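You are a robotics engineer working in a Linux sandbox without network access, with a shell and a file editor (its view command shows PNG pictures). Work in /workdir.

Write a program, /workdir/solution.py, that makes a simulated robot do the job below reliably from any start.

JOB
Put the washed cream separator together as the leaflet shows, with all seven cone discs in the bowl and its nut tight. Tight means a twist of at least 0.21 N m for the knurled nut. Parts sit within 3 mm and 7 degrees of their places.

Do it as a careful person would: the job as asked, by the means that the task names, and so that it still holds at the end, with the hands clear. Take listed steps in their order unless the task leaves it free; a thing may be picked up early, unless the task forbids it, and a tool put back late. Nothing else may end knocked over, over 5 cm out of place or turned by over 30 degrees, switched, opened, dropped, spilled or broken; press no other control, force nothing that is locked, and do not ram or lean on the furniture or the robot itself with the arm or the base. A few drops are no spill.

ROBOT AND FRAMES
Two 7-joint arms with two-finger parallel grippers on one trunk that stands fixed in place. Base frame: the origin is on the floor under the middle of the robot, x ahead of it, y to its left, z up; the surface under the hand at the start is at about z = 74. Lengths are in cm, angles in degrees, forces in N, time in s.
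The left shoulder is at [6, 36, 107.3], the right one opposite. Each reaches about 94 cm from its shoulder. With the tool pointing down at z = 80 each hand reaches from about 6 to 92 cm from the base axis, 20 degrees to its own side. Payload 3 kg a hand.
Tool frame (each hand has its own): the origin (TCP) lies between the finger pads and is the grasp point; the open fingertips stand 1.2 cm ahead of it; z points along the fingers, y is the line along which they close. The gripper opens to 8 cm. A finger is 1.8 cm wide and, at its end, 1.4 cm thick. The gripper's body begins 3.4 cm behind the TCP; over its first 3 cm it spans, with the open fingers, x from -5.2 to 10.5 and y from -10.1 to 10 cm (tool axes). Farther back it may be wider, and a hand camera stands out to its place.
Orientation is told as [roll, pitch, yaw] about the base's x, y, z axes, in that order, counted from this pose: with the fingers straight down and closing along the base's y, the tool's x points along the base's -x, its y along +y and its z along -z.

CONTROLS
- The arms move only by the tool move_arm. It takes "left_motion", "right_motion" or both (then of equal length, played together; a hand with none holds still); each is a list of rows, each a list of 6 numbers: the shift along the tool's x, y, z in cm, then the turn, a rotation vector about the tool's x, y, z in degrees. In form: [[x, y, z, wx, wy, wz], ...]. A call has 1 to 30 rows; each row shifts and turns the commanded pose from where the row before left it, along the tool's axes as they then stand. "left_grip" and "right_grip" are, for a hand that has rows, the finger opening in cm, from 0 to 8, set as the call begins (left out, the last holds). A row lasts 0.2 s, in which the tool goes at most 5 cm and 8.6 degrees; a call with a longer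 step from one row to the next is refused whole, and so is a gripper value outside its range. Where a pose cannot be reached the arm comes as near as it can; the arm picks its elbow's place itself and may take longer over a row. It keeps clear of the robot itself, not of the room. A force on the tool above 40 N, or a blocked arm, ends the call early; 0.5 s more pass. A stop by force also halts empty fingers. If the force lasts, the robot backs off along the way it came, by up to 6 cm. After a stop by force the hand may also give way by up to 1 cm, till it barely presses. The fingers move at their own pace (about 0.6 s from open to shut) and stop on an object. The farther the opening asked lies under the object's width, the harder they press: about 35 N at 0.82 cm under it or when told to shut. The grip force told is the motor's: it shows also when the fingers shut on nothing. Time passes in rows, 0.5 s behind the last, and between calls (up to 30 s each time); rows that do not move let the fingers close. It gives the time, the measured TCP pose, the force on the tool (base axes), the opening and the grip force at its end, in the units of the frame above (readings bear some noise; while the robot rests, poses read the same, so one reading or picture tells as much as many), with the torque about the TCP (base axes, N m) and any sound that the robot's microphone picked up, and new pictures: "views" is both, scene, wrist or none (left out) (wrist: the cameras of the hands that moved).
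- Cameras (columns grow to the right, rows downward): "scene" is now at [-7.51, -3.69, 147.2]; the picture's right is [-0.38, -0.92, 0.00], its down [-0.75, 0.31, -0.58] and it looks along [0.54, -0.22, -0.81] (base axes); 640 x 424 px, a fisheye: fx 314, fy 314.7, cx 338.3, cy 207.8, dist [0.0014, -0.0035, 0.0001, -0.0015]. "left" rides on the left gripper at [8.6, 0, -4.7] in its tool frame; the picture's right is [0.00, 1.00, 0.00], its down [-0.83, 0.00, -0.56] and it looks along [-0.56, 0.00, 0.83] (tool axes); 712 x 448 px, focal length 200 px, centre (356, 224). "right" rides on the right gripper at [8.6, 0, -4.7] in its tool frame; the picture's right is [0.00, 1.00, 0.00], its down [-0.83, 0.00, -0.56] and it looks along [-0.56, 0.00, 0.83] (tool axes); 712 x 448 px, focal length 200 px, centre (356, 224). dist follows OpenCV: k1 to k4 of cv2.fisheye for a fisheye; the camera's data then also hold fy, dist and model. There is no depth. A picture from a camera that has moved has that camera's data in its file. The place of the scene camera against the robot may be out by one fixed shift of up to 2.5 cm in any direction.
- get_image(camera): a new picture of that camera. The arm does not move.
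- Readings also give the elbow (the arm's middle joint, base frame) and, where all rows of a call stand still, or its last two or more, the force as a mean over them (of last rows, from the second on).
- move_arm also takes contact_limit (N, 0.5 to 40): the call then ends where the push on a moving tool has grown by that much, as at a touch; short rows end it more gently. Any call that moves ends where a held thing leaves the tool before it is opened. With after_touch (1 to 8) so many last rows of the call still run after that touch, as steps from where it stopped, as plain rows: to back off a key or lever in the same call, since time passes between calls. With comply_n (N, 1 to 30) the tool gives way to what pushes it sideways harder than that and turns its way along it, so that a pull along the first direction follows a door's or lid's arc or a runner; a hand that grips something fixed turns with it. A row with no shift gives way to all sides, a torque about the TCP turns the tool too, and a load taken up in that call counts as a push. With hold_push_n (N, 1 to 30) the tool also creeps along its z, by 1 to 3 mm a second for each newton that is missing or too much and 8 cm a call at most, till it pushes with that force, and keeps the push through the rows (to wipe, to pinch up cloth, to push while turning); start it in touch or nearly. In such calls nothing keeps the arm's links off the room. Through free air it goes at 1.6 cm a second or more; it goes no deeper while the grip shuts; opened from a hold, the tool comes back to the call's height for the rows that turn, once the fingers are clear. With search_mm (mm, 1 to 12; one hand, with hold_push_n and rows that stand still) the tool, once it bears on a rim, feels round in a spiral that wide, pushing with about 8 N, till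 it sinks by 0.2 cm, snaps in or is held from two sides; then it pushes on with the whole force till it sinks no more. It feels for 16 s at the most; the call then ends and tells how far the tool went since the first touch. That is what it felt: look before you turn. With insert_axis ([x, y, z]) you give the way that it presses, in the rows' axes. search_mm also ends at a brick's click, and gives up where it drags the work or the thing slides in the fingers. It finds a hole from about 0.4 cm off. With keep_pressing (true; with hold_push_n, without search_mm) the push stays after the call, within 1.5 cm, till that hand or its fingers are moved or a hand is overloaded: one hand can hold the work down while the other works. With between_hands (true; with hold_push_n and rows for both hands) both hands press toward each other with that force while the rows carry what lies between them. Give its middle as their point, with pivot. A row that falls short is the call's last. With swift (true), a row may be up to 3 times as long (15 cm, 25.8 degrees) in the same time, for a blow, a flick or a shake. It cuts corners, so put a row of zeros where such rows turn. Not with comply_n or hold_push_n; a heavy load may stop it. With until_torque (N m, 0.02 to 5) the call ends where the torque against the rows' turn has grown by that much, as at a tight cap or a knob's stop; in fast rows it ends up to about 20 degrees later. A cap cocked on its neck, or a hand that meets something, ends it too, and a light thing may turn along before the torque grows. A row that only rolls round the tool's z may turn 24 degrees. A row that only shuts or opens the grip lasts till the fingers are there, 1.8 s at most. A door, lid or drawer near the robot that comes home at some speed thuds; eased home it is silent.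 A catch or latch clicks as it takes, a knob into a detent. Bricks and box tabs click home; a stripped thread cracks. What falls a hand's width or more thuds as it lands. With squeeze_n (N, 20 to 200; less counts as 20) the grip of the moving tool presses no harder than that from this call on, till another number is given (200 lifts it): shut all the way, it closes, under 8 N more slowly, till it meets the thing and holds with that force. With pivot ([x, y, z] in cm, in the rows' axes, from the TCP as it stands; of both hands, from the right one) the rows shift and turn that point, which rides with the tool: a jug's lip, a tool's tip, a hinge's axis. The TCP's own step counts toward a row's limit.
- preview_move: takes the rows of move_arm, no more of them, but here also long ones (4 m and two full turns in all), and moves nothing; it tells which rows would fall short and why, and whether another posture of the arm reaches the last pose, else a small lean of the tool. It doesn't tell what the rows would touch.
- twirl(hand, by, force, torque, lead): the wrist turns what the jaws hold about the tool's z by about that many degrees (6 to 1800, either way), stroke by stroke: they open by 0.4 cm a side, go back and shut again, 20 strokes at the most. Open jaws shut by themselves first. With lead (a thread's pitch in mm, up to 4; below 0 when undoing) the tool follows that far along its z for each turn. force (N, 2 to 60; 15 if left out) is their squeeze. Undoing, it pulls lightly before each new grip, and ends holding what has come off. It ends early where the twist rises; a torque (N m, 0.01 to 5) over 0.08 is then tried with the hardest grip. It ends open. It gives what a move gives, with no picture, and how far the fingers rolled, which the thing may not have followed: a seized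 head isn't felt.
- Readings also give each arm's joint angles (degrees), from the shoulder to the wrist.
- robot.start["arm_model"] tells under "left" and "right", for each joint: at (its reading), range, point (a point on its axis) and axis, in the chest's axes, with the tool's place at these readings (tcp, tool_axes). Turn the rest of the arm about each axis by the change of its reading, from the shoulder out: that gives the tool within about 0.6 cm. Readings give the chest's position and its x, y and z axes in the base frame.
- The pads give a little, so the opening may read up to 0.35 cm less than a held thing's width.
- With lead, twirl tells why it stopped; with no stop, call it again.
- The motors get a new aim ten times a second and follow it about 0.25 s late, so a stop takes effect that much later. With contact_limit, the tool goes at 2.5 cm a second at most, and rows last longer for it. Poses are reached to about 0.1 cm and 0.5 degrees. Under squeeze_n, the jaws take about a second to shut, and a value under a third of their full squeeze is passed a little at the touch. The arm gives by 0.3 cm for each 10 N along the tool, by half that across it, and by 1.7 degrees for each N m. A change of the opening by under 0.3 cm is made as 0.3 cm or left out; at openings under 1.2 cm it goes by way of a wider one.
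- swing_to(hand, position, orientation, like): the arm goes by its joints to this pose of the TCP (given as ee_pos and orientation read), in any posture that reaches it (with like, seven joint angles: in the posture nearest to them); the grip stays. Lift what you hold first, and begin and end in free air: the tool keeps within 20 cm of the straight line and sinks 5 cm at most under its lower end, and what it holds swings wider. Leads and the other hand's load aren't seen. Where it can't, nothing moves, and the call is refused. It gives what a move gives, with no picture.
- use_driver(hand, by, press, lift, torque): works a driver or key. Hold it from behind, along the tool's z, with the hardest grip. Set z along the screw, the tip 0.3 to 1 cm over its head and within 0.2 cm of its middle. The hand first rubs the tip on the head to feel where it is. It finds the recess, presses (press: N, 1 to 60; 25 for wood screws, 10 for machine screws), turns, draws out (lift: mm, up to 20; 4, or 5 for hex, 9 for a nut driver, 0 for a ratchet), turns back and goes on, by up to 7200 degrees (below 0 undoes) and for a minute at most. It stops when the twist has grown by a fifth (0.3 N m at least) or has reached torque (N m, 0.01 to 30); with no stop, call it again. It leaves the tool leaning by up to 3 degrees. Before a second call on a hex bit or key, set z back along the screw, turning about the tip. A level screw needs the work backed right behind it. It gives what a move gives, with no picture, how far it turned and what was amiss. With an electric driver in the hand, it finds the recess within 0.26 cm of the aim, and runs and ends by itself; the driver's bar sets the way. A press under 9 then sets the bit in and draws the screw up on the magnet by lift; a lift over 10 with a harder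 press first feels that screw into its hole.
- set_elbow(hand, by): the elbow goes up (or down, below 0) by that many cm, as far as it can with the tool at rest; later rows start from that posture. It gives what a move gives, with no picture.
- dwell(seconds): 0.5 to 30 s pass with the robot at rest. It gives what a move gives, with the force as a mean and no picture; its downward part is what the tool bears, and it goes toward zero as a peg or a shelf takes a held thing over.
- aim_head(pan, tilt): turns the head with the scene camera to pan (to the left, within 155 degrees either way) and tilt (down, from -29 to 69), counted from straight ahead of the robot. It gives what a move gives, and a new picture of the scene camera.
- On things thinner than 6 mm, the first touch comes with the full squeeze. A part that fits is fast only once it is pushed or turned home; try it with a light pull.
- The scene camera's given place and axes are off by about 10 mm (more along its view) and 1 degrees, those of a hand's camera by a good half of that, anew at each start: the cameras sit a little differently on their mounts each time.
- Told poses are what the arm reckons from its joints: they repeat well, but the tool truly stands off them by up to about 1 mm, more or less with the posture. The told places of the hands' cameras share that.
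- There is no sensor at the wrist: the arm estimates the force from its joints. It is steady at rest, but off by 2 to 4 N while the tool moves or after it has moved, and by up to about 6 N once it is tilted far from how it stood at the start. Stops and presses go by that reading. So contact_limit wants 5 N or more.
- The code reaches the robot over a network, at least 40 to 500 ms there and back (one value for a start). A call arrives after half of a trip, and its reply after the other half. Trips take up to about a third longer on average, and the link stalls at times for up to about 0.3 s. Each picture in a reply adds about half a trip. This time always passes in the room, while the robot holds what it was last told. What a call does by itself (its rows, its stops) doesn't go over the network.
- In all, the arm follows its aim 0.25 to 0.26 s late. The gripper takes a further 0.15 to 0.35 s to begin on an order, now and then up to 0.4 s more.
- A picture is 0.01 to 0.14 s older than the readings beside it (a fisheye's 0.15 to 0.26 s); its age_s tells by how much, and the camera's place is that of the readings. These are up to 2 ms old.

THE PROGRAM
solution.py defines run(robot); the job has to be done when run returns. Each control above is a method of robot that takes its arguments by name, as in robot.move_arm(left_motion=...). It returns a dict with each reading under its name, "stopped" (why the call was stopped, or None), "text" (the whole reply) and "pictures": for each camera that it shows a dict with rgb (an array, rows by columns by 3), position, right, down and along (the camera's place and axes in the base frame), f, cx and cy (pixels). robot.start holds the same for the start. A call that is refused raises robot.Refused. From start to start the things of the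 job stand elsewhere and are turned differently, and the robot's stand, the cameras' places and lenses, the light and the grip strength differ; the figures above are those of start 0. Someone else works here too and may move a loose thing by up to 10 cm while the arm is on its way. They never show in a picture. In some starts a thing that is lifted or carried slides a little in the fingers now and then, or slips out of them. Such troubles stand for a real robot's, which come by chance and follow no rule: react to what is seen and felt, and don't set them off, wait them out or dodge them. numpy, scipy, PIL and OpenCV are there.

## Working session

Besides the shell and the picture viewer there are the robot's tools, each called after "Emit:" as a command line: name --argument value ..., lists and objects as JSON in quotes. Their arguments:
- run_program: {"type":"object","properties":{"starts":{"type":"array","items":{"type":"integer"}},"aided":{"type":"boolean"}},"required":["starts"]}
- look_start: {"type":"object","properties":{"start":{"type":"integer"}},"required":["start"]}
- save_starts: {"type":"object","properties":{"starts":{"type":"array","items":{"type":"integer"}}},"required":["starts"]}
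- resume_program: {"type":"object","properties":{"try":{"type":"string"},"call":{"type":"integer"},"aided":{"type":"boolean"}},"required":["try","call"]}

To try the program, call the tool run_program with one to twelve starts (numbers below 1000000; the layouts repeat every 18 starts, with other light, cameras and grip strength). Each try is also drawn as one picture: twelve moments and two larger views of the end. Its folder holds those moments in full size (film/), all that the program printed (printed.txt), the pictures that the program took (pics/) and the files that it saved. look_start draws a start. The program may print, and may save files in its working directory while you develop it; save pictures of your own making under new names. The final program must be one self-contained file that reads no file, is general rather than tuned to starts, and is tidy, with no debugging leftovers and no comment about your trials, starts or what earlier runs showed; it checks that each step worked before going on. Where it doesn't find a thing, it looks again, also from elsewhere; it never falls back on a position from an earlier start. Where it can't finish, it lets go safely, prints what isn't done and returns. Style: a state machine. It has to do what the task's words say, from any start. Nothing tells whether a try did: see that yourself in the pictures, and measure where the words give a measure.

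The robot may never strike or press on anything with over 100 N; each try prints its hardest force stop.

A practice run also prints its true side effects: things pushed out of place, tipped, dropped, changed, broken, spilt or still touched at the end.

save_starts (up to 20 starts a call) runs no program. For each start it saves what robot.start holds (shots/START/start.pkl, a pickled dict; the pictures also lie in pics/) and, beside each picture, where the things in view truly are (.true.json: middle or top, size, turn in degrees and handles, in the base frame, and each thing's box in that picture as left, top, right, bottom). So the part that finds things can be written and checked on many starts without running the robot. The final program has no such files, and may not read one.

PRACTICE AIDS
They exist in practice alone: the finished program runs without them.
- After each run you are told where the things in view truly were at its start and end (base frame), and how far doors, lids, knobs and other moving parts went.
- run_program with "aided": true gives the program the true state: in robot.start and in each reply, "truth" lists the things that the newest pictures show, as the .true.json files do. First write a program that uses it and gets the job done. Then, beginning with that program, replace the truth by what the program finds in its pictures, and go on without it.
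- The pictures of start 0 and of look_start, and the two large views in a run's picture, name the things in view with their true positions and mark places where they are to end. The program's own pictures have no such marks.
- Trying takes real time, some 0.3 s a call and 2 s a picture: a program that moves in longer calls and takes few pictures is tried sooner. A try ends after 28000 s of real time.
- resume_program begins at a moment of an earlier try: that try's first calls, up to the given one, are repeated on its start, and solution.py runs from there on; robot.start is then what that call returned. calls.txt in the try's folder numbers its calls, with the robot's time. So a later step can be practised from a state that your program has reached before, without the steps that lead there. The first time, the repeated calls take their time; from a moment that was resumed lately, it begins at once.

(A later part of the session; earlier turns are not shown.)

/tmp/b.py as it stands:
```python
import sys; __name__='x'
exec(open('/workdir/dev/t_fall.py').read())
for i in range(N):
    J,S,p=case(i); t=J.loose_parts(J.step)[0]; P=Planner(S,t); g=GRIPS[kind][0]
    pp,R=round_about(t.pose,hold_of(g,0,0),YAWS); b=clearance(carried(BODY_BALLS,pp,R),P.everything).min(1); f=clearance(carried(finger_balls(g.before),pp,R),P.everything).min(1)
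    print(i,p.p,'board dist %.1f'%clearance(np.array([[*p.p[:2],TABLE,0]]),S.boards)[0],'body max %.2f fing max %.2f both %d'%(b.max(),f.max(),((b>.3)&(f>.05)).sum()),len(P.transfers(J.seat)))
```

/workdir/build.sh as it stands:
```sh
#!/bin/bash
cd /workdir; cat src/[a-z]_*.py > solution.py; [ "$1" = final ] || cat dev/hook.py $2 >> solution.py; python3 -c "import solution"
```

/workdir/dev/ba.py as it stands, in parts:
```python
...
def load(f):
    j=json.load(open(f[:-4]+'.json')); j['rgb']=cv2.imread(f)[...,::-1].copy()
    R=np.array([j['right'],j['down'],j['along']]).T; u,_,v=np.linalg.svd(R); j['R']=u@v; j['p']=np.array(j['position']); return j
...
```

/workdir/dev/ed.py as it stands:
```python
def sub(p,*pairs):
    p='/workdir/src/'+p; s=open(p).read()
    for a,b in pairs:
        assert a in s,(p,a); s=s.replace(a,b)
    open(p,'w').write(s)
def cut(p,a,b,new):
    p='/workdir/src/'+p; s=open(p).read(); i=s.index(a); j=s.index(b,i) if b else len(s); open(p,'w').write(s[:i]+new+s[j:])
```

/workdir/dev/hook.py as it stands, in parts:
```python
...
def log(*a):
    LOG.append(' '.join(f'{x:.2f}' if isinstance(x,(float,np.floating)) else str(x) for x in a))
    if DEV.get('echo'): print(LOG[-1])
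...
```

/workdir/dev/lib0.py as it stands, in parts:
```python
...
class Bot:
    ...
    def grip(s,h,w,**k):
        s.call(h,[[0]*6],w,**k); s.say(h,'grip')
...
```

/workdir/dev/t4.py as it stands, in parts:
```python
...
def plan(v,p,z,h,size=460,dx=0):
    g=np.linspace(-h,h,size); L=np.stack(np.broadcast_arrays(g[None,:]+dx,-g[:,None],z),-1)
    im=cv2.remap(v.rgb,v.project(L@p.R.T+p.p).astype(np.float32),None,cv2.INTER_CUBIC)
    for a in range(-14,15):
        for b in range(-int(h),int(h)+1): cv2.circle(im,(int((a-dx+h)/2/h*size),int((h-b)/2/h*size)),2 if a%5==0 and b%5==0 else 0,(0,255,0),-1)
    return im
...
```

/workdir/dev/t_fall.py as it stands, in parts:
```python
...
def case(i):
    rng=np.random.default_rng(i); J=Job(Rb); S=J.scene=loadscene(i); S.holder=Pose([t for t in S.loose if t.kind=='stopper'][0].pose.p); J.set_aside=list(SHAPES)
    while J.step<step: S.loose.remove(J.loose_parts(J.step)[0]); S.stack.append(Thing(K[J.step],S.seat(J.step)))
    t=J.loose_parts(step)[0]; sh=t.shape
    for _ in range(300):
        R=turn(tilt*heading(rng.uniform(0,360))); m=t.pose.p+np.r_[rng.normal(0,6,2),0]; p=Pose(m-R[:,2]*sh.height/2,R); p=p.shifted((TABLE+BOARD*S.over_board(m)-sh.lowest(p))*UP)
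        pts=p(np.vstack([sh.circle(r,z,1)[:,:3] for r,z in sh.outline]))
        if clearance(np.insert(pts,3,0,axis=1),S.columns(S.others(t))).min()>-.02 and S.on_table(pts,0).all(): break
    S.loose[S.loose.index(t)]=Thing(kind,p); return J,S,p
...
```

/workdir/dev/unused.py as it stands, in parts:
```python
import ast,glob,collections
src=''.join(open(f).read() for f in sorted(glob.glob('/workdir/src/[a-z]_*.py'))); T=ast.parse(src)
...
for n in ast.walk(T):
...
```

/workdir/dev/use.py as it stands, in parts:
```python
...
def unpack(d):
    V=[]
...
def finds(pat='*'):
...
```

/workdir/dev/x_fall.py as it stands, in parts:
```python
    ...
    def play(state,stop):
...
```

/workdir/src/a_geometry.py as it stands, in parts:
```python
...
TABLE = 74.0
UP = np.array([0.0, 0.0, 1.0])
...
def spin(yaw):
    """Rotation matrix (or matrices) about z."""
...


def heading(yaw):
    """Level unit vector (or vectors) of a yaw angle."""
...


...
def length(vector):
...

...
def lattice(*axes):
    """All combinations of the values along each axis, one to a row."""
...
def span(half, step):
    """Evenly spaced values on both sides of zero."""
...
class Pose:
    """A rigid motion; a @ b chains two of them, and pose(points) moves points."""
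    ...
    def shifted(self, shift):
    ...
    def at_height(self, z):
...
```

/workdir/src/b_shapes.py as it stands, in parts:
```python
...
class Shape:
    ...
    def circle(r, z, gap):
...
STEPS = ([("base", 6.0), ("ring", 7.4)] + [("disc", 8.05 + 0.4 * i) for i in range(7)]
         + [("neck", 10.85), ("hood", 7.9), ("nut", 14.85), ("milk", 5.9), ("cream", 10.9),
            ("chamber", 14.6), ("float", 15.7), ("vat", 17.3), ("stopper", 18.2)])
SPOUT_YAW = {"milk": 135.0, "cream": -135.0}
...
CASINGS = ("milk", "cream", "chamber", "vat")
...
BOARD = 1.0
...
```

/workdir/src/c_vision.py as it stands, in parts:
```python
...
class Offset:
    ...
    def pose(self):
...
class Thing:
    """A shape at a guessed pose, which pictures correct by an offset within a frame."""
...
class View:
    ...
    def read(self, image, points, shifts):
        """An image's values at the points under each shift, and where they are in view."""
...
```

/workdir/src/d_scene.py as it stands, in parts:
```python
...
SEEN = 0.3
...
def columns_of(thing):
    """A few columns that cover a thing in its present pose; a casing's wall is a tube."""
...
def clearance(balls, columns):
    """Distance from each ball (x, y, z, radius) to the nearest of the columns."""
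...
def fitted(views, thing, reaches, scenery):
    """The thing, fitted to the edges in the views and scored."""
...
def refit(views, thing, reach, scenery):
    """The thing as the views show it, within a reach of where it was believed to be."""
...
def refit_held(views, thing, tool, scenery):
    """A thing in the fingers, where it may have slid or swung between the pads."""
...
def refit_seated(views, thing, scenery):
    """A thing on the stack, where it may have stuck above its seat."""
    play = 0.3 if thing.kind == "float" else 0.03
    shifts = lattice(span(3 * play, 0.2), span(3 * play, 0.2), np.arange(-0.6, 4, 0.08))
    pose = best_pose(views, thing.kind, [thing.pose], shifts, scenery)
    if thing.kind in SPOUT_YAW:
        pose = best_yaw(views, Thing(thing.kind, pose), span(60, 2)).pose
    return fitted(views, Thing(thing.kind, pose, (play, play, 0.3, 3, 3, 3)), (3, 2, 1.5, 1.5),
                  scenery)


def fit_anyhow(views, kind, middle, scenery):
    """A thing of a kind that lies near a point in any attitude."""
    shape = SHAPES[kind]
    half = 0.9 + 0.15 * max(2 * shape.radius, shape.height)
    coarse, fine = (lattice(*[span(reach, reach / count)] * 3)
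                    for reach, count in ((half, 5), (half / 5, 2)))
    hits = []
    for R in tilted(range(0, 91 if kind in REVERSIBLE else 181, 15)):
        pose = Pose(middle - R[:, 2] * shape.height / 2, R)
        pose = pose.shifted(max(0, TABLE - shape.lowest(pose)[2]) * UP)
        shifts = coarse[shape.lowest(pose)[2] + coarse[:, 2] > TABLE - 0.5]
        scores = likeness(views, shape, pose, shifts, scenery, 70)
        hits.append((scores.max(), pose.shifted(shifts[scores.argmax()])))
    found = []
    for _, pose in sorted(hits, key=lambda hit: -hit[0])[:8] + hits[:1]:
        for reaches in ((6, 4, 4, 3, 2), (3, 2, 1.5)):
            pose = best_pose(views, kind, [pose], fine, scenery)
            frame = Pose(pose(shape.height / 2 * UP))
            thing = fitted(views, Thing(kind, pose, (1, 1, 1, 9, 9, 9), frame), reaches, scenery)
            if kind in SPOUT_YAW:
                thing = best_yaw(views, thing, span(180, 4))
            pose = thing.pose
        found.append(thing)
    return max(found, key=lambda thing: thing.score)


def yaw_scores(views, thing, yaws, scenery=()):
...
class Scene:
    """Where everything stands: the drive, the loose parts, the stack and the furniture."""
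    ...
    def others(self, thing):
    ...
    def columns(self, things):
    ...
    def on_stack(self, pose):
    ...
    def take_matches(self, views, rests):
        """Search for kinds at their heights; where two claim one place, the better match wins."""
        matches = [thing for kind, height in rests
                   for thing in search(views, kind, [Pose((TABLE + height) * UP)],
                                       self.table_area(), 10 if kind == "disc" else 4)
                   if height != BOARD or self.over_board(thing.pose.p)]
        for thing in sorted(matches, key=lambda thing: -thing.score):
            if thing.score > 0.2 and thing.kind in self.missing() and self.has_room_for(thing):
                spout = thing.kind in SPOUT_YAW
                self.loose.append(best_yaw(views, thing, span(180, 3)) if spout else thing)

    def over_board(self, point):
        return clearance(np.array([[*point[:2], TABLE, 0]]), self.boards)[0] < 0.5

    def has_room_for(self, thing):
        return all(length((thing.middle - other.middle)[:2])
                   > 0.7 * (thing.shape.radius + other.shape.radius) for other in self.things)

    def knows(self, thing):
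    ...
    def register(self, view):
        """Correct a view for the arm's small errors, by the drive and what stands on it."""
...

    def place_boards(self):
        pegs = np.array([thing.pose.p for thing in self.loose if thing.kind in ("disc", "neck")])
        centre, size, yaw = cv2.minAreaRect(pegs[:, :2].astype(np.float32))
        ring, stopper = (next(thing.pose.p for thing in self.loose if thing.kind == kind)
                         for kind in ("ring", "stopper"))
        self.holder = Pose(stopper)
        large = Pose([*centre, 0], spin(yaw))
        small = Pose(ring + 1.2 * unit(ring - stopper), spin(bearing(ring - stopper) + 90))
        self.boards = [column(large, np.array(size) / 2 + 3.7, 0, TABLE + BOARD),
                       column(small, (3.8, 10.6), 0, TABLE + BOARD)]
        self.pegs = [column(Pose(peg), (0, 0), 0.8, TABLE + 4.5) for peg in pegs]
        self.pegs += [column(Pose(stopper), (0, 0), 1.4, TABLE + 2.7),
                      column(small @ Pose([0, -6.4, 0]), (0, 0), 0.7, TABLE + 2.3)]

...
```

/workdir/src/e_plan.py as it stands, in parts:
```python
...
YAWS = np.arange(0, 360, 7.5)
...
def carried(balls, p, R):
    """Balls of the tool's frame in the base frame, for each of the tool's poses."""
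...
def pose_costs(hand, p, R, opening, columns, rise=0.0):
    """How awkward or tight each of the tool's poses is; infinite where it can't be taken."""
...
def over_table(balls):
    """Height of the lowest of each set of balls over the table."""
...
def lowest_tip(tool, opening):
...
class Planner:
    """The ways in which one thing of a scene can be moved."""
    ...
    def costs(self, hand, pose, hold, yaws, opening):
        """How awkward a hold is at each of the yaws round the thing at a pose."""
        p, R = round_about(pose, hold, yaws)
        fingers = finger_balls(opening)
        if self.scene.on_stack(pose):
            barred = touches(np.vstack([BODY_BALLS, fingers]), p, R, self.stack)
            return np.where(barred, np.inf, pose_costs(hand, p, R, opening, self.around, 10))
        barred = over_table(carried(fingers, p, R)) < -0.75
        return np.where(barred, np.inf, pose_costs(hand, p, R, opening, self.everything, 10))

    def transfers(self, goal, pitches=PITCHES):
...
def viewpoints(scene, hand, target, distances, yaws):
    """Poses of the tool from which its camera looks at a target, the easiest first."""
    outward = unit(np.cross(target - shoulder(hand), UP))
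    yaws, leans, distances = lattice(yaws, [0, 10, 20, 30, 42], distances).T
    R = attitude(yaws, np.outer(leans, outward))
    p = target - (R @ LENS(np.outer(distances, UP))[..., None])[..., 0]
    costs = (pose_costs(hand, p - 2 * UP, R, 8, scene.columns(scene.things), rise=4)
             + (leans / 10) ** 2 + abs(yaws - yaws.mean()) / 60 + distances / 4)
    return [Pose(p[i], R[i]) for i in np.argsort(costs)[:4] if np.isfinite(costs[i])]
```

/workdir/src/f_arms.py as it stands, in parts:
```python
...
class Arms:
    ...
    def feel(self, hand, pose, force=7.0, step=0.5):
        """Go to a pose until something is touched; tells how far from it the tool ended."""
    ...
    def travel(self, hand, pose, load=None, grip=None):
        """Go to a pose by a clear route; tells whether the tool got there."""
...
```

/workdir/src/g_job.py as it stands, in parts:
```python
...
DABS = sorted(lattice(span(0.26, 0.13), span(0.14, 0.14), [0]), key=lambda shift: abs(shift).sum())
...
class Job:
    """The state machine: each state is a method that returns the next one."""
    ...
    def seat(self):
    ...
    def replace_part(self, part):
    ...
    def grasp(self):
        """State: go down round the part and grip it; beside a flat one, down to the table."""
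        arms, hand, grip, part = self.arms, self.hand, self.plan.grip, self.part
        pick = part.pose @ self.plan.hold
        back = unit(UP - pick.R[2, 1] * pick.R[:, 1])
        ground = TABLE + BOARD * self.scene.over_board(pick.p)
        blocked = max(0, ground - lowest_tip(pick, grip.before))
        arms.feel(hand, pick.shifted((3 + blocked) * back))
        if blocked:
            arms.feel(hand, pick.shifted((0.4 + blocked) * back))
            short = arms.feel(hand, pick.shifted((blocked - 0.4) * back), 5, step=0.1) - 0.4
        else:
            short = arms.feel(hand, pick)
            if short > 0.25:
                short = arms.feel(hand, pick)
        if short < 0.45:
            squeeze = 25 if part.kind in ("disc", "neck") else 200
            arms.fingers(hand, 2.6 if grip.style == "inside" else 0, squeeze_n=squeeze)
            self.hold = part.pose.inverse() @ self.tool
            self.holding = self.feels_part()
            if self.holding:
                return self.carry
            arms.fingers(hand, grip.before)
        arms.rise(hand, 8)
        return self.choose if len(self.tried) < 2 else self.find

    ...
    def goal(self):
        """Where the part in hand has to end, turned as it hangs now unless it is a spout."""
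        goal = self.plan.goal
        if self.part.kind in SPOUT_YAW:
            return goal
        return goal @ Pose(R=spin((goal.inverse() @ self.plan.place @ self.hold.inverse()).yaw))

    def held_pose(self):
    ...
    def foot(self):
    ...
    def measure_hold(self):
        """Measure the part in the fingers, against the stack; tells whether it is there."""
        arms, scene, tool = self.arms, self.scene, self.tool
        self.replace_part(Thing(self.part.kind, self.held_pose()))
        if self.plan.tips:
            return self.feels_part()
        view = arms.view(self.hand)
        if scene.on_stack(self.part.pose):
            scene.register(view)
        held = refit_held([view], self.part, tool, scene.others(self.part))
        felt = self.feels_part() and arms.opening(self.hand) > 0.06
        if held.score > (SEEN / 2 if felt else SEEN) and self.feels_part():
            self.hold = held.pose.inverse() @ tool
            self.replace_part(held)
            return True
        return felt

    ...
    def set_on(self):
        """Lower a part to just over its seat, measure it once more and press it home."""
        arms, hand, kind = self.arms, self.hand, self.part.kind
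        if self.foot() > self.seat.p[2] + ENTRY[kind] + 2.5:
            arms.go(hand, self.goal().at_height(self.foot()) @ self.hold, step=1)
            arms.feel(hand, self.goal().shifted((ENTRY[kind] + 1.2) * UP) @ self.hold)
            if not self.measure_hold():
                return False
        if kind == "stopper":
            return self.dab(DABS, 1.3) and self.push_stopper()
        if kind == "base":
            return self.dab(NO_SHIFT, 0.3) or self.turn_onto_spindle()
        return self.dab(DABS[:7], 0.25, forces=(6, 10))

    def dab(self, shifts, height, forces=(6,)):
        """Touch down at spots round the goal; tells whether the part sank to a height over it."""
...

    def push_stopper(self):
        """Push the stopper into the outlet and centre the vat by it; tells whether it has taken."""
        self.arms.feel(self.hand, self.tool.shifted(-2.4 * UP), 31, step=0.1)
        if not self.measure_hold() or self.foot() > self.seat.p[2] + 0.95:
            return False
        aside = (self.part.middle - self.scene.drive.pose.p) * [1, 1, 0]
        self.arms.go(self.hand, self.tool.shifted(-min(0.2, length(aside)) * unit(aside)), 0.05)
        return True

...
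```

```bash
cd /workdir; export OMP_NUM_THREADS=1; cat > /tmp/e.py <<'EOF'
exec(open('/workdir/dev/ed.py').read())
sub('d_scene.py',
('''    def has_room_for(self, thing):''','''    def ground(self, point):
        """Height of the table or the board under a point."""
        return TABLE + BOARD * self.over_board(point)

    def has_room_for(self, thing):'''),
('''    shifts = lattice(span(3 * play, 0.2), span(3 * play, 0.2), np.arange(-0.6, 4, 0.08))
''','''    shifts = np.vstack([lattice(span(3 * play, 0.2), span(3 * play, 0.2), np.arange(-0.6, 4, 0.08)),
                        lattice(*[span(0.36 * (thing.kind in CASINGS), 0.06)] * 2, [0])])
'''),
('''    return max(found, key=lambda thing: thing.score)

''','''    best = max(found, key=lambda thing: thing.score)
    level = Pose(best.middle - shape.height / 2 * UP, spin(best.pose.yaw))
    level = fitted(views, Thing(kind, level, (1, 1, 1, 0.1, 0.1, 5)), (3, 2, 1.5), scenery)
    return level if best.pose.tilt < 10 and level.score > best.score - 0.04 else best

'''))
sub('e_plan.py',
('''        barred = over_table(carried(fingers, p, R)) < -0.75
        return np.where(barred, np.inf, pose_costs(hand, p, R, opening, self.everything, 10))
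''','''        blocked = self.scene.ground(pose.p) - TABLE - over_table(carried(fingers, p, R))
        p = p + np.outer(np.maximum(blocked + 0.15, 0), UP)
        costs = pose_costs(hand, p, R, opening, self.everything, 10)
        return np.where(blocked > 0.85, np.inf, costs)
'''),
('''    costs = (pose_costs(hand, p - 2 * UP, R, 8, scene.columns(scene.things), rise=4)
''','''    columns = [(*row[:6], row[6] + 2.5, -np.inf, row[8]) for row in scene.columns(scene.things)]
    costs = (pose_costs(hand, p - 2 * UP, R, 8, columns, rise=4)
'''),
('"""Poses of the tool from which its camera looks at a target, the easiest first."""','"""Poses, well clear of everything, from which a hand looks at a target; the easiest first."""'))
sub('g_job.py',
('''        ground = TABLE + BOARD * self.scene.over_board(pick.p)
        blocked = max(0, ground - lowest_tip(pick, grip.before))
''','''        blocked = max(0, self.scene.ground(pick.p) - lowest_tip(pick, grip.before))
'''))
EOF
python3 /tmp/e.py; ./build.sh; (for k in disc ring; do timeout 250 python3 dev/t_fall.py $k 0 54; done > /tmp/f1.txt & (timeout 250 python3 dev/t_fall.py disc 39 36; timeout 250 python3 dev/t_fall.py disc 11 36 ) > /tmp/f2.txt; wait); cat /tmp/f1.txt /tmp/f2.txt | sed -E 's/ [0-9]+:ok[0-9]*//g' | cut -c1-400; python3 /tmp/b.py ring 0 30 | grep " 0$"; ls dev/finds; ls dev/*.py
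```

```text
disc 0.0 fail 0 of 54 0s each
ring 0.0 fail 0 of 54 1s each 6:0(33)>ok 9:0(33)>ok 22:0(37)>ok 40:0(25)>ok
disc 39.0 fail 1 of 36 1s each 9:0(39)>ok 19:NONE
disc 11.0 fail 0 of 36 0s each
6 [91.69 13.6  74.  ] board dist 8.1 body max 0.36 fing max 3.21 both 2 0
9 [87.06 -4.52 75.  ] board dist 0.4 body max 1.52 fing max -0.03 both 0 0
22 [87.31  1.6  74.  ] board dist 5.3 body max 0.43 fing max 3.20 both 5 0
022_start0.pkl
022_start1.pkl
022_start10.pkl
022_start12.pkl
022_start15.pkl
022_start17.pkl
dev/arm_data.py
dev/ba.py
dev/cal_truth.py
dev/crop.py
dev/drops.py
dev/ed.py
dev/fit0.py
dev/grab.py
dev/grab2.py
dev/hook.py
dev/lib0.py
dev/mont.py
dev/odd.py
dev/rec.py
dev/replay.py
dev/rerun.py
dev/t1.py
dev/t2.py
dev/t3.py
dev/t4.py
dev/t_fall.py
dev/t_plan.py
dev/t_scene.py
dev/t_search.py
dev/t_stop.py
dev/tour.py
dev/tour_bowl.py
dev/tw.py
dev/unused.py
dev/use.py
dev/vis0.py
dev/x_drop.py
dev/x_fall.py
dev/x_hit.py
dev/x_nut.py
dev/x_stop.py
```

```bash
cd /workdir; export OMP_NUM_THREADS=1; cat > /tmp/e.py <<'EOF'
exec(open('/workdir/dev/ed.py').read())
sub('d_scene.py',
('''    def over_board(self, point):
        return clearance(np.array([[*point[:2], TABLE, 0]]), self.boards)[0] < 0.5

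    def ground(self, point):
        """Height of the table or the board under a point."""
        return TABLE + BOARD * self.over_board(point)
''','''    def ground(self, points):
        """Height of the table or the board under a point (or points)."""
        balls = np.insert(points * [1, 1, 0] + TABLE * UP, 3, 0, axis=-1)
        return TABLE + BOARD * (clearance(balls, self.boards) < 0.5)
'''),
('if height != BOARD or self.over_board(thing.pose.p)]','if height != BOARD or self.ground(thing.pose.p) > TABLE]'),
('''    def place_boards(self):''','''    def refit_top(self, view):
        """Measure anew where the top part of the stack stands within its play."""
        top = self.stack[-1]
        found = refit([view], top, 0.6, self.others(top))
        if found.score > SEEN:
            self.stack[-1] = Thing(top.kind, Pose(found.pose.at_height(top.pose.p[2]).p))

    def place_boards(self):'''))
sub('e_plan.py',('self.scene.ground(pose.p) - TABLE','self.scene.ground(p) - TABLE'))
sub('g_job.py',
('''        goal = self.plan.goal
        if self.part.kind in SPOUT_YAW:''','''        goal = self.seat if self.scene.on_stack(self.plan.goal) else self.plan.goal
        if self.part.kind in SPOUT_YAW:'''),
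('''            scene.register(view)
        held =''','''            scene.register(view)
            if self.part.kind == "stopper":
                scene.refit_top(view)
        held ='''),
('return self.dab(DABS, 1.3) and self.push_stopper()','return self.dab(DABS, 1.3) and self.sees_in_outlet(1.4) and self.push_stopper()'),
('''    def push_stopper(self):''','''    def sees_in_outlet(self, height):
        """Whether the stopper's tip is seen in the outlet, less than a height over its seat."""
        held = self.measure_hold()
        miss = self.held_pose().p - self.seat.p
        return held and length(miss[:2]) < 0.6 and miss[2] < height

    def push_stopper(self):'''),
('if not self.measure_hold() or self.foot() > self.seat.p[2] + 0.95:','if not self.sees_in_outlet(0.95):'))
EOF
python3 /tmp/e.py; sed -i 's/TABLE+BOARD\*S.over_board(m)/S.ground(m)/' dev/t_fall.py; grep -n over_board src/*.py dev/*.py; ./build.sh; python3 dev/unused.py; awk 'length>100 {print FILENAME": "FNR}' src/*.py
cat > /tmp/c.py <<'EOF'
exec(open('/workdir/dev/replay.py').read())
for f in sorted(glob.glob('/workdir/dev/stop/*.pkl')):
    S=None
    for d in pickle.load(open(f,'rb')):
        V,th,tool,oth,fo=unpack(d)
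        if not S: S=Scene(); S.drive=oth[0]; S.stack=oth[1:18]
        S.loose=[th]; S.register(V[0]); S.refit_top(V[0]); h=refit_held(V,th,tool,S.others(th))
        print(d['name'],d['i'],'vat',S.stack[-1].pose.p,'tip miss',h.pose.p-S.seat(17).p,'%.2f'%h.score)
EOF
python3 /tmp/c.py; cat dev/x_drop.py dev/x_stop.py dev/rerun.py | cut -c1-260
```

```text
unused ['_', '__call__', '__init__', '__matmul__']
undefined []
026_start72 328 vat [66.15 -6.93 91.28] tip miss [-0.44  0.    6.97] 0.61
026_start72 331 vat [66.16 -6.93 91.28] tip miss [-0.18 -0.08  2.73] 0.50
026_start72 341 vat [66.16 -6.93 91.28] tip miss [-1.51  1.19  0.43] 0.50
026_start73 311 vat [56.04 -1.96 91.28] tip miss [ 0.05 -0.1   6.81] 0.57
026_start73 314 vat [56.07 -1.97 91.28] tip miss [0.05 0.01 2.77] 0.48
026_start73 318 vat [56.08 -1.97 91.28] tip miss [-0.05  0.01  0.03] 0.51
026_start74 336 vat [65.99 -2.03 91.28] tip miss [-0.03  0.06  6.99] 0.62
026_start74 339 vat [65.99 -2.04 91.28] tip miss [-0.03  0.09  2.74] 0.54
026_start74 343 vat [65.98 -2.03 91.28] tip miss [-0.04 -0.01  0.03] 0.55
026_start75 344 vat [51.04 -1.99 91.28] tip miss [ 0.08 -0.1   6.87] 0.57
026_start75 347 vat [51.04 -2.   91.28] tip miss [-0.04 -0.04  2.75] 0.45
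026_start75 351 vat [51.03 -2.01 91.28] tip miss [ 0.02 -0.02  0.04] 0.45
026_start76 319 vat [ 66.04 -12.05  91.28] tip miss [-0.04 -0.09  6.8 ] 0.57
026_start76 322 vat [ 66.07 -12.07  91.28] tip miss [0.07 0.05 2.81] 0.49
026_start76 326 vat [ 66.06 -12.07  91.28] tip miss [-0.01  0.02  0.06] 0.48
026_start77 346 vat [65.94 -1.97 91.29] tip miss [ 0.11 -0.09  7.  ] 0.61
026_start77 349 vat [65.93 -1.95 91.29] tip miss [0.09 0.05 2.78] 0.54
026_start77 353 vat [65.92 -1.95 91.29] tip miss [-0.05 -0.02  0.06] 0.55
026_start78 341 vat [70.99  2.99 91.29] tip miss [ 0.23 -0.09  6.81] 0.62
026_start78 344 vat [70.97  2.96 91.29] tip miss [0.08 0.01 2.8 ] 0.60
026_start78 348 vat [70.97  2.93 91.29] tip miss [ 0.09 -0.06  0.01] 0.47
026_start80 324 vat [70.93 -2.15 91.29] tip miss [0.09 0.14 6.97] 0.57
026_start80 327 vat [70.93 -2.18 91.29] tip miss [0.02 0.03 2.8 ] 0.52
026_start80 331 vat [70.93 -2.2  91.29] tip miss [ 0.01 -0.01  0.04] 0.49
# experiment: drop parts on purpose shortly after the lift
DROP=[k for k,_ in STEPS if k!='disc']+['disc']*3; RNG=np.random.default_rng(int(time.time()*1000)%10**6); _last=[None]
_travel=Arms.travel
def _t(A,hand,pose,load=None,grip=None):
    J=DEV['job']
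    if load and DEV['state']=='carry' and load.kind in DROP and J.scene.on_stack(J.plan.goal) and _last[0]!=(J.step,len(STEPS)) and (load.kind!='disc' or J.step in(2,4,7)):
        DROP.remove(load.kind); _last[0]=(J.step,len(STEPS)); A.follow(hand,A.route(hand,A.tool(hand),pose,load)[:RNG.integers(4,7)])
        ins=J.plan.grip.style=='inside'; A.fingers(hand,0.5 if ins else min(8,J.plan.grip.width+1.5)); A.fingers(hand,2.6 if ins else 0); log('  DROP',load.kind,A.tool(hand).p); return False
    return _travel(A,hand,pose,load,grip)
Arms.travel=_t
def _run(J):
    state=J.survey; res=[]
    while state:
        try: state=state()
        except GiveUp as e:
            log('  GIVEUP',e); res.append(str(e))
            if J.holding: J.give_up(e)
            if J.step>=len(STEPS): break
            k=STEPS[J.step][0]; K=[s[0] for s in STEPS]; J.tried=[]; state=J.choose
            if k=='disc': i=K.index('neck'); STEPS[i]=('neck',STEPS[i][1]-.4); del STEPS[i-1]
            elif J.step<K.index('milk'): del STEPS[J.step:K.index('milk')]
            elif k=='float': del STEPS[J.step]
            else: break
            if len(res)>5: break
    print(res); LOG[:]=[l.replace('!!','>>') for l in LOG]
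Job.run=_run
_survey=Job.survey
def _x(J):
    _survey(J); S=J.scene; A=J.arms; DEV['state']='x'
    for gi,g in enumerate([GRIPS['stopper'][0],Grip("across",0,4.5,0,0,3.4,0.8,3.2)]):
        GRIPS['stopper']=[g]; vat=J.loose_parts(16)[0]; goal=Pose(vat.pose.p+.9*UP); J.part=J.loose_parts(17)[0]
        for J.plan in Planner(S,J.part).transfers(goal)[:8]:
            if J.reachable(J.plan): break
        else: log('no plan'); continue
        h=J.hand=J.plan.hand; log('GRIP',gi,h,Pose(R=J.plan.place.R@FINGERS_DOWN).tilt); J.approach(); J.grasp()
        A.travel(h,J.goal().at_height(82)@J.hold,J.part); J.measure_hold()
        for i,off in enumerate(([.25,0,0],[0,.25,0],[-.15,-.15,0])):
            A.feel(h,J.goal().at_height(goal.p[2]+2.6)@J.hold); J.measure_hold()
            v=refit([A.view(h)],vat,.3,[J.part]); J.plan=J.plan._replace(goal=Pose(v.pose.p+.9*UP)); off=J.tool.R@off*[1,1,0]
            A.feel(h,J.goal().at_height(goal.p[2]+1.95).shifted(off)@J.hold); A.feel(h,J.goal().shifted(off-.4*UP)@J.hold,6,step=.2); z=J.foot()-goal.p[2]
            A.send(h,[STILL]*2,hold_push_n=30 if gi and i==2 else 8,search_mm=4,insert_axis=(-J.tool.R[2]).tolist())
            log('  touch',z,'after',J.held_pose().p-J.goal().p,'F',A.reading[h+'_ft_force'],'t',A.reading['t']-REC[-2][2]['t']); J.measure_hold(); log('   measured',J.held_pose().p-J.goal().p,J.held_pose().tilt)
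        if gi: J.let_go()
        else:
            A.rise(h,8); J.measure_hold(); J.put_down(); J.carry(); J.lower(); J.release()
    J.tried=[]; J.set_aside=[k for k in SHAPES if k not in('hood','nut')]; del STEPS[12:]; del STEPS[2:10]
    return J.choose
Job.survey=_x
_screw=Job.screw
def _s(J,home,r):
    x=_screw(J,home,r)
    if x:
        for tq in (.4,.6,.9,1.5):
            J.arms.feel(J.hand,Pose(home.p+1.55*UP,J.plan.pick.R)); log('tq',tq); J.arms.try_twist(J.hand,tq,J.plan.grip)
    return x
Job.screw=_s
# replay a recorded run through the present code, as far as the calls match (skips unmatched previews)
exec(open('/workdir/dev/replay.py').read()); exec(open('/workdir/dev/hook.py').read())
R=loadrun(sys.argv[1]); os.makedirs('/tmp/rr',exist_ok=True); os.chdir('/tmp/rr')
class Loose(Fake):
    def __getattr__(s,name):
        while name!='preview_move' and s.i+1<len(s.R) and s.R[s.i+1][0]=='preview_move': s.i+=1
        return Fake.__getattr__(s,name)
run(Loose(R))
```

```bash
cd /workdir; export OMP_NUM_THREADS=1; cat > dev/x_flat.py <<'EOF'

# experiment: lay ring and discs flat on or beside the boards; aim the stopper wrongly at first
RNG=np.random.default_rng(int(time.time()*1000)%10**6); DONE=set()
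_survey=Job.survey
def _x(J):
    r=_survey(J); del STEPS[15]; del STEPS[5:12]; return r
Job.survey=_x
_carry=Job.carry
def _c(J):
    S,A,t=J.scene,J.arms,J.part
    if t.kind in('ring','disc') and J.step not in DONE:
        DONE.add(J.step); P=Planner(S,t); DEV['state']='x'
        for _ in range(400):
            m=t.pose.p+np.r_[RNG.normal(0,7,2),0]; goal=Pose([*m[:2],S.ground(m)]); pts=goal(t.shape.circle(t.shape.radius,.3,1)[:,:3])
            if clearance(np.insert(pts,3,0,axis=1),S.pegs+[c for o in S.others(t) for c in columns_of(o)]).min()<.1 or min(length(np.array(c[:2])-m[:2]) for c in S.pegs)<3.5 or S.ground(pts).max()<74.5: continue
            goal=goal.at_height(75.6); c=P.costs(J.hand,goal,J.hold,YAWS,J.plan.grip.after)
            if c.min()<16: break
        else: return _carry(J)
        place=goal@Pose(R=spin(YAWS[c.argmin()]))@J.hold; A.travel(J.hand,place.shifted(5*UP),t); A.feel(J.hand,place); log('  LAID',t.kind,goal.p)
        J.replace_part(Thing(t.kind,goal)); return J.lost
    return _carry(J)
_c.__name__='carry'; Job.carry=_c
_dab=Job.dab
def _d(J,shifts,height,forces=(6,)):
    if J.part.kind=='stopper' and 'st' not in DONE:
        DONE.add('st'); off=RNG.uniform(.3,1.3)*heading(RNG.choice([0,180])+RNG.normal(0,30)); log('  BIAS',off); shifts=np.array(shifts)[:6]+off
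    return _dab(J,shifts,height,forces)
Job.dab=_d
EOF
./build.sh dev dev/x_flat.py; python3 - <<'EOF'
exec(open('/workdir/dev/use.py').read())
d=next(finds()); print({k:(v if k in('kind','middle','name','truth','i') else '') for k,v in d.items() if k!='truth'}, sum(1 for _ in finds()))
EOF
```

```text
{'run': '', 'call': '', 'name': 'strays', 'kind': 'base', 'views': '', 'drive': '', 'loose': '', 'stack': '', 'fixed': '', 'holder': '', 'out': ''} 145
```

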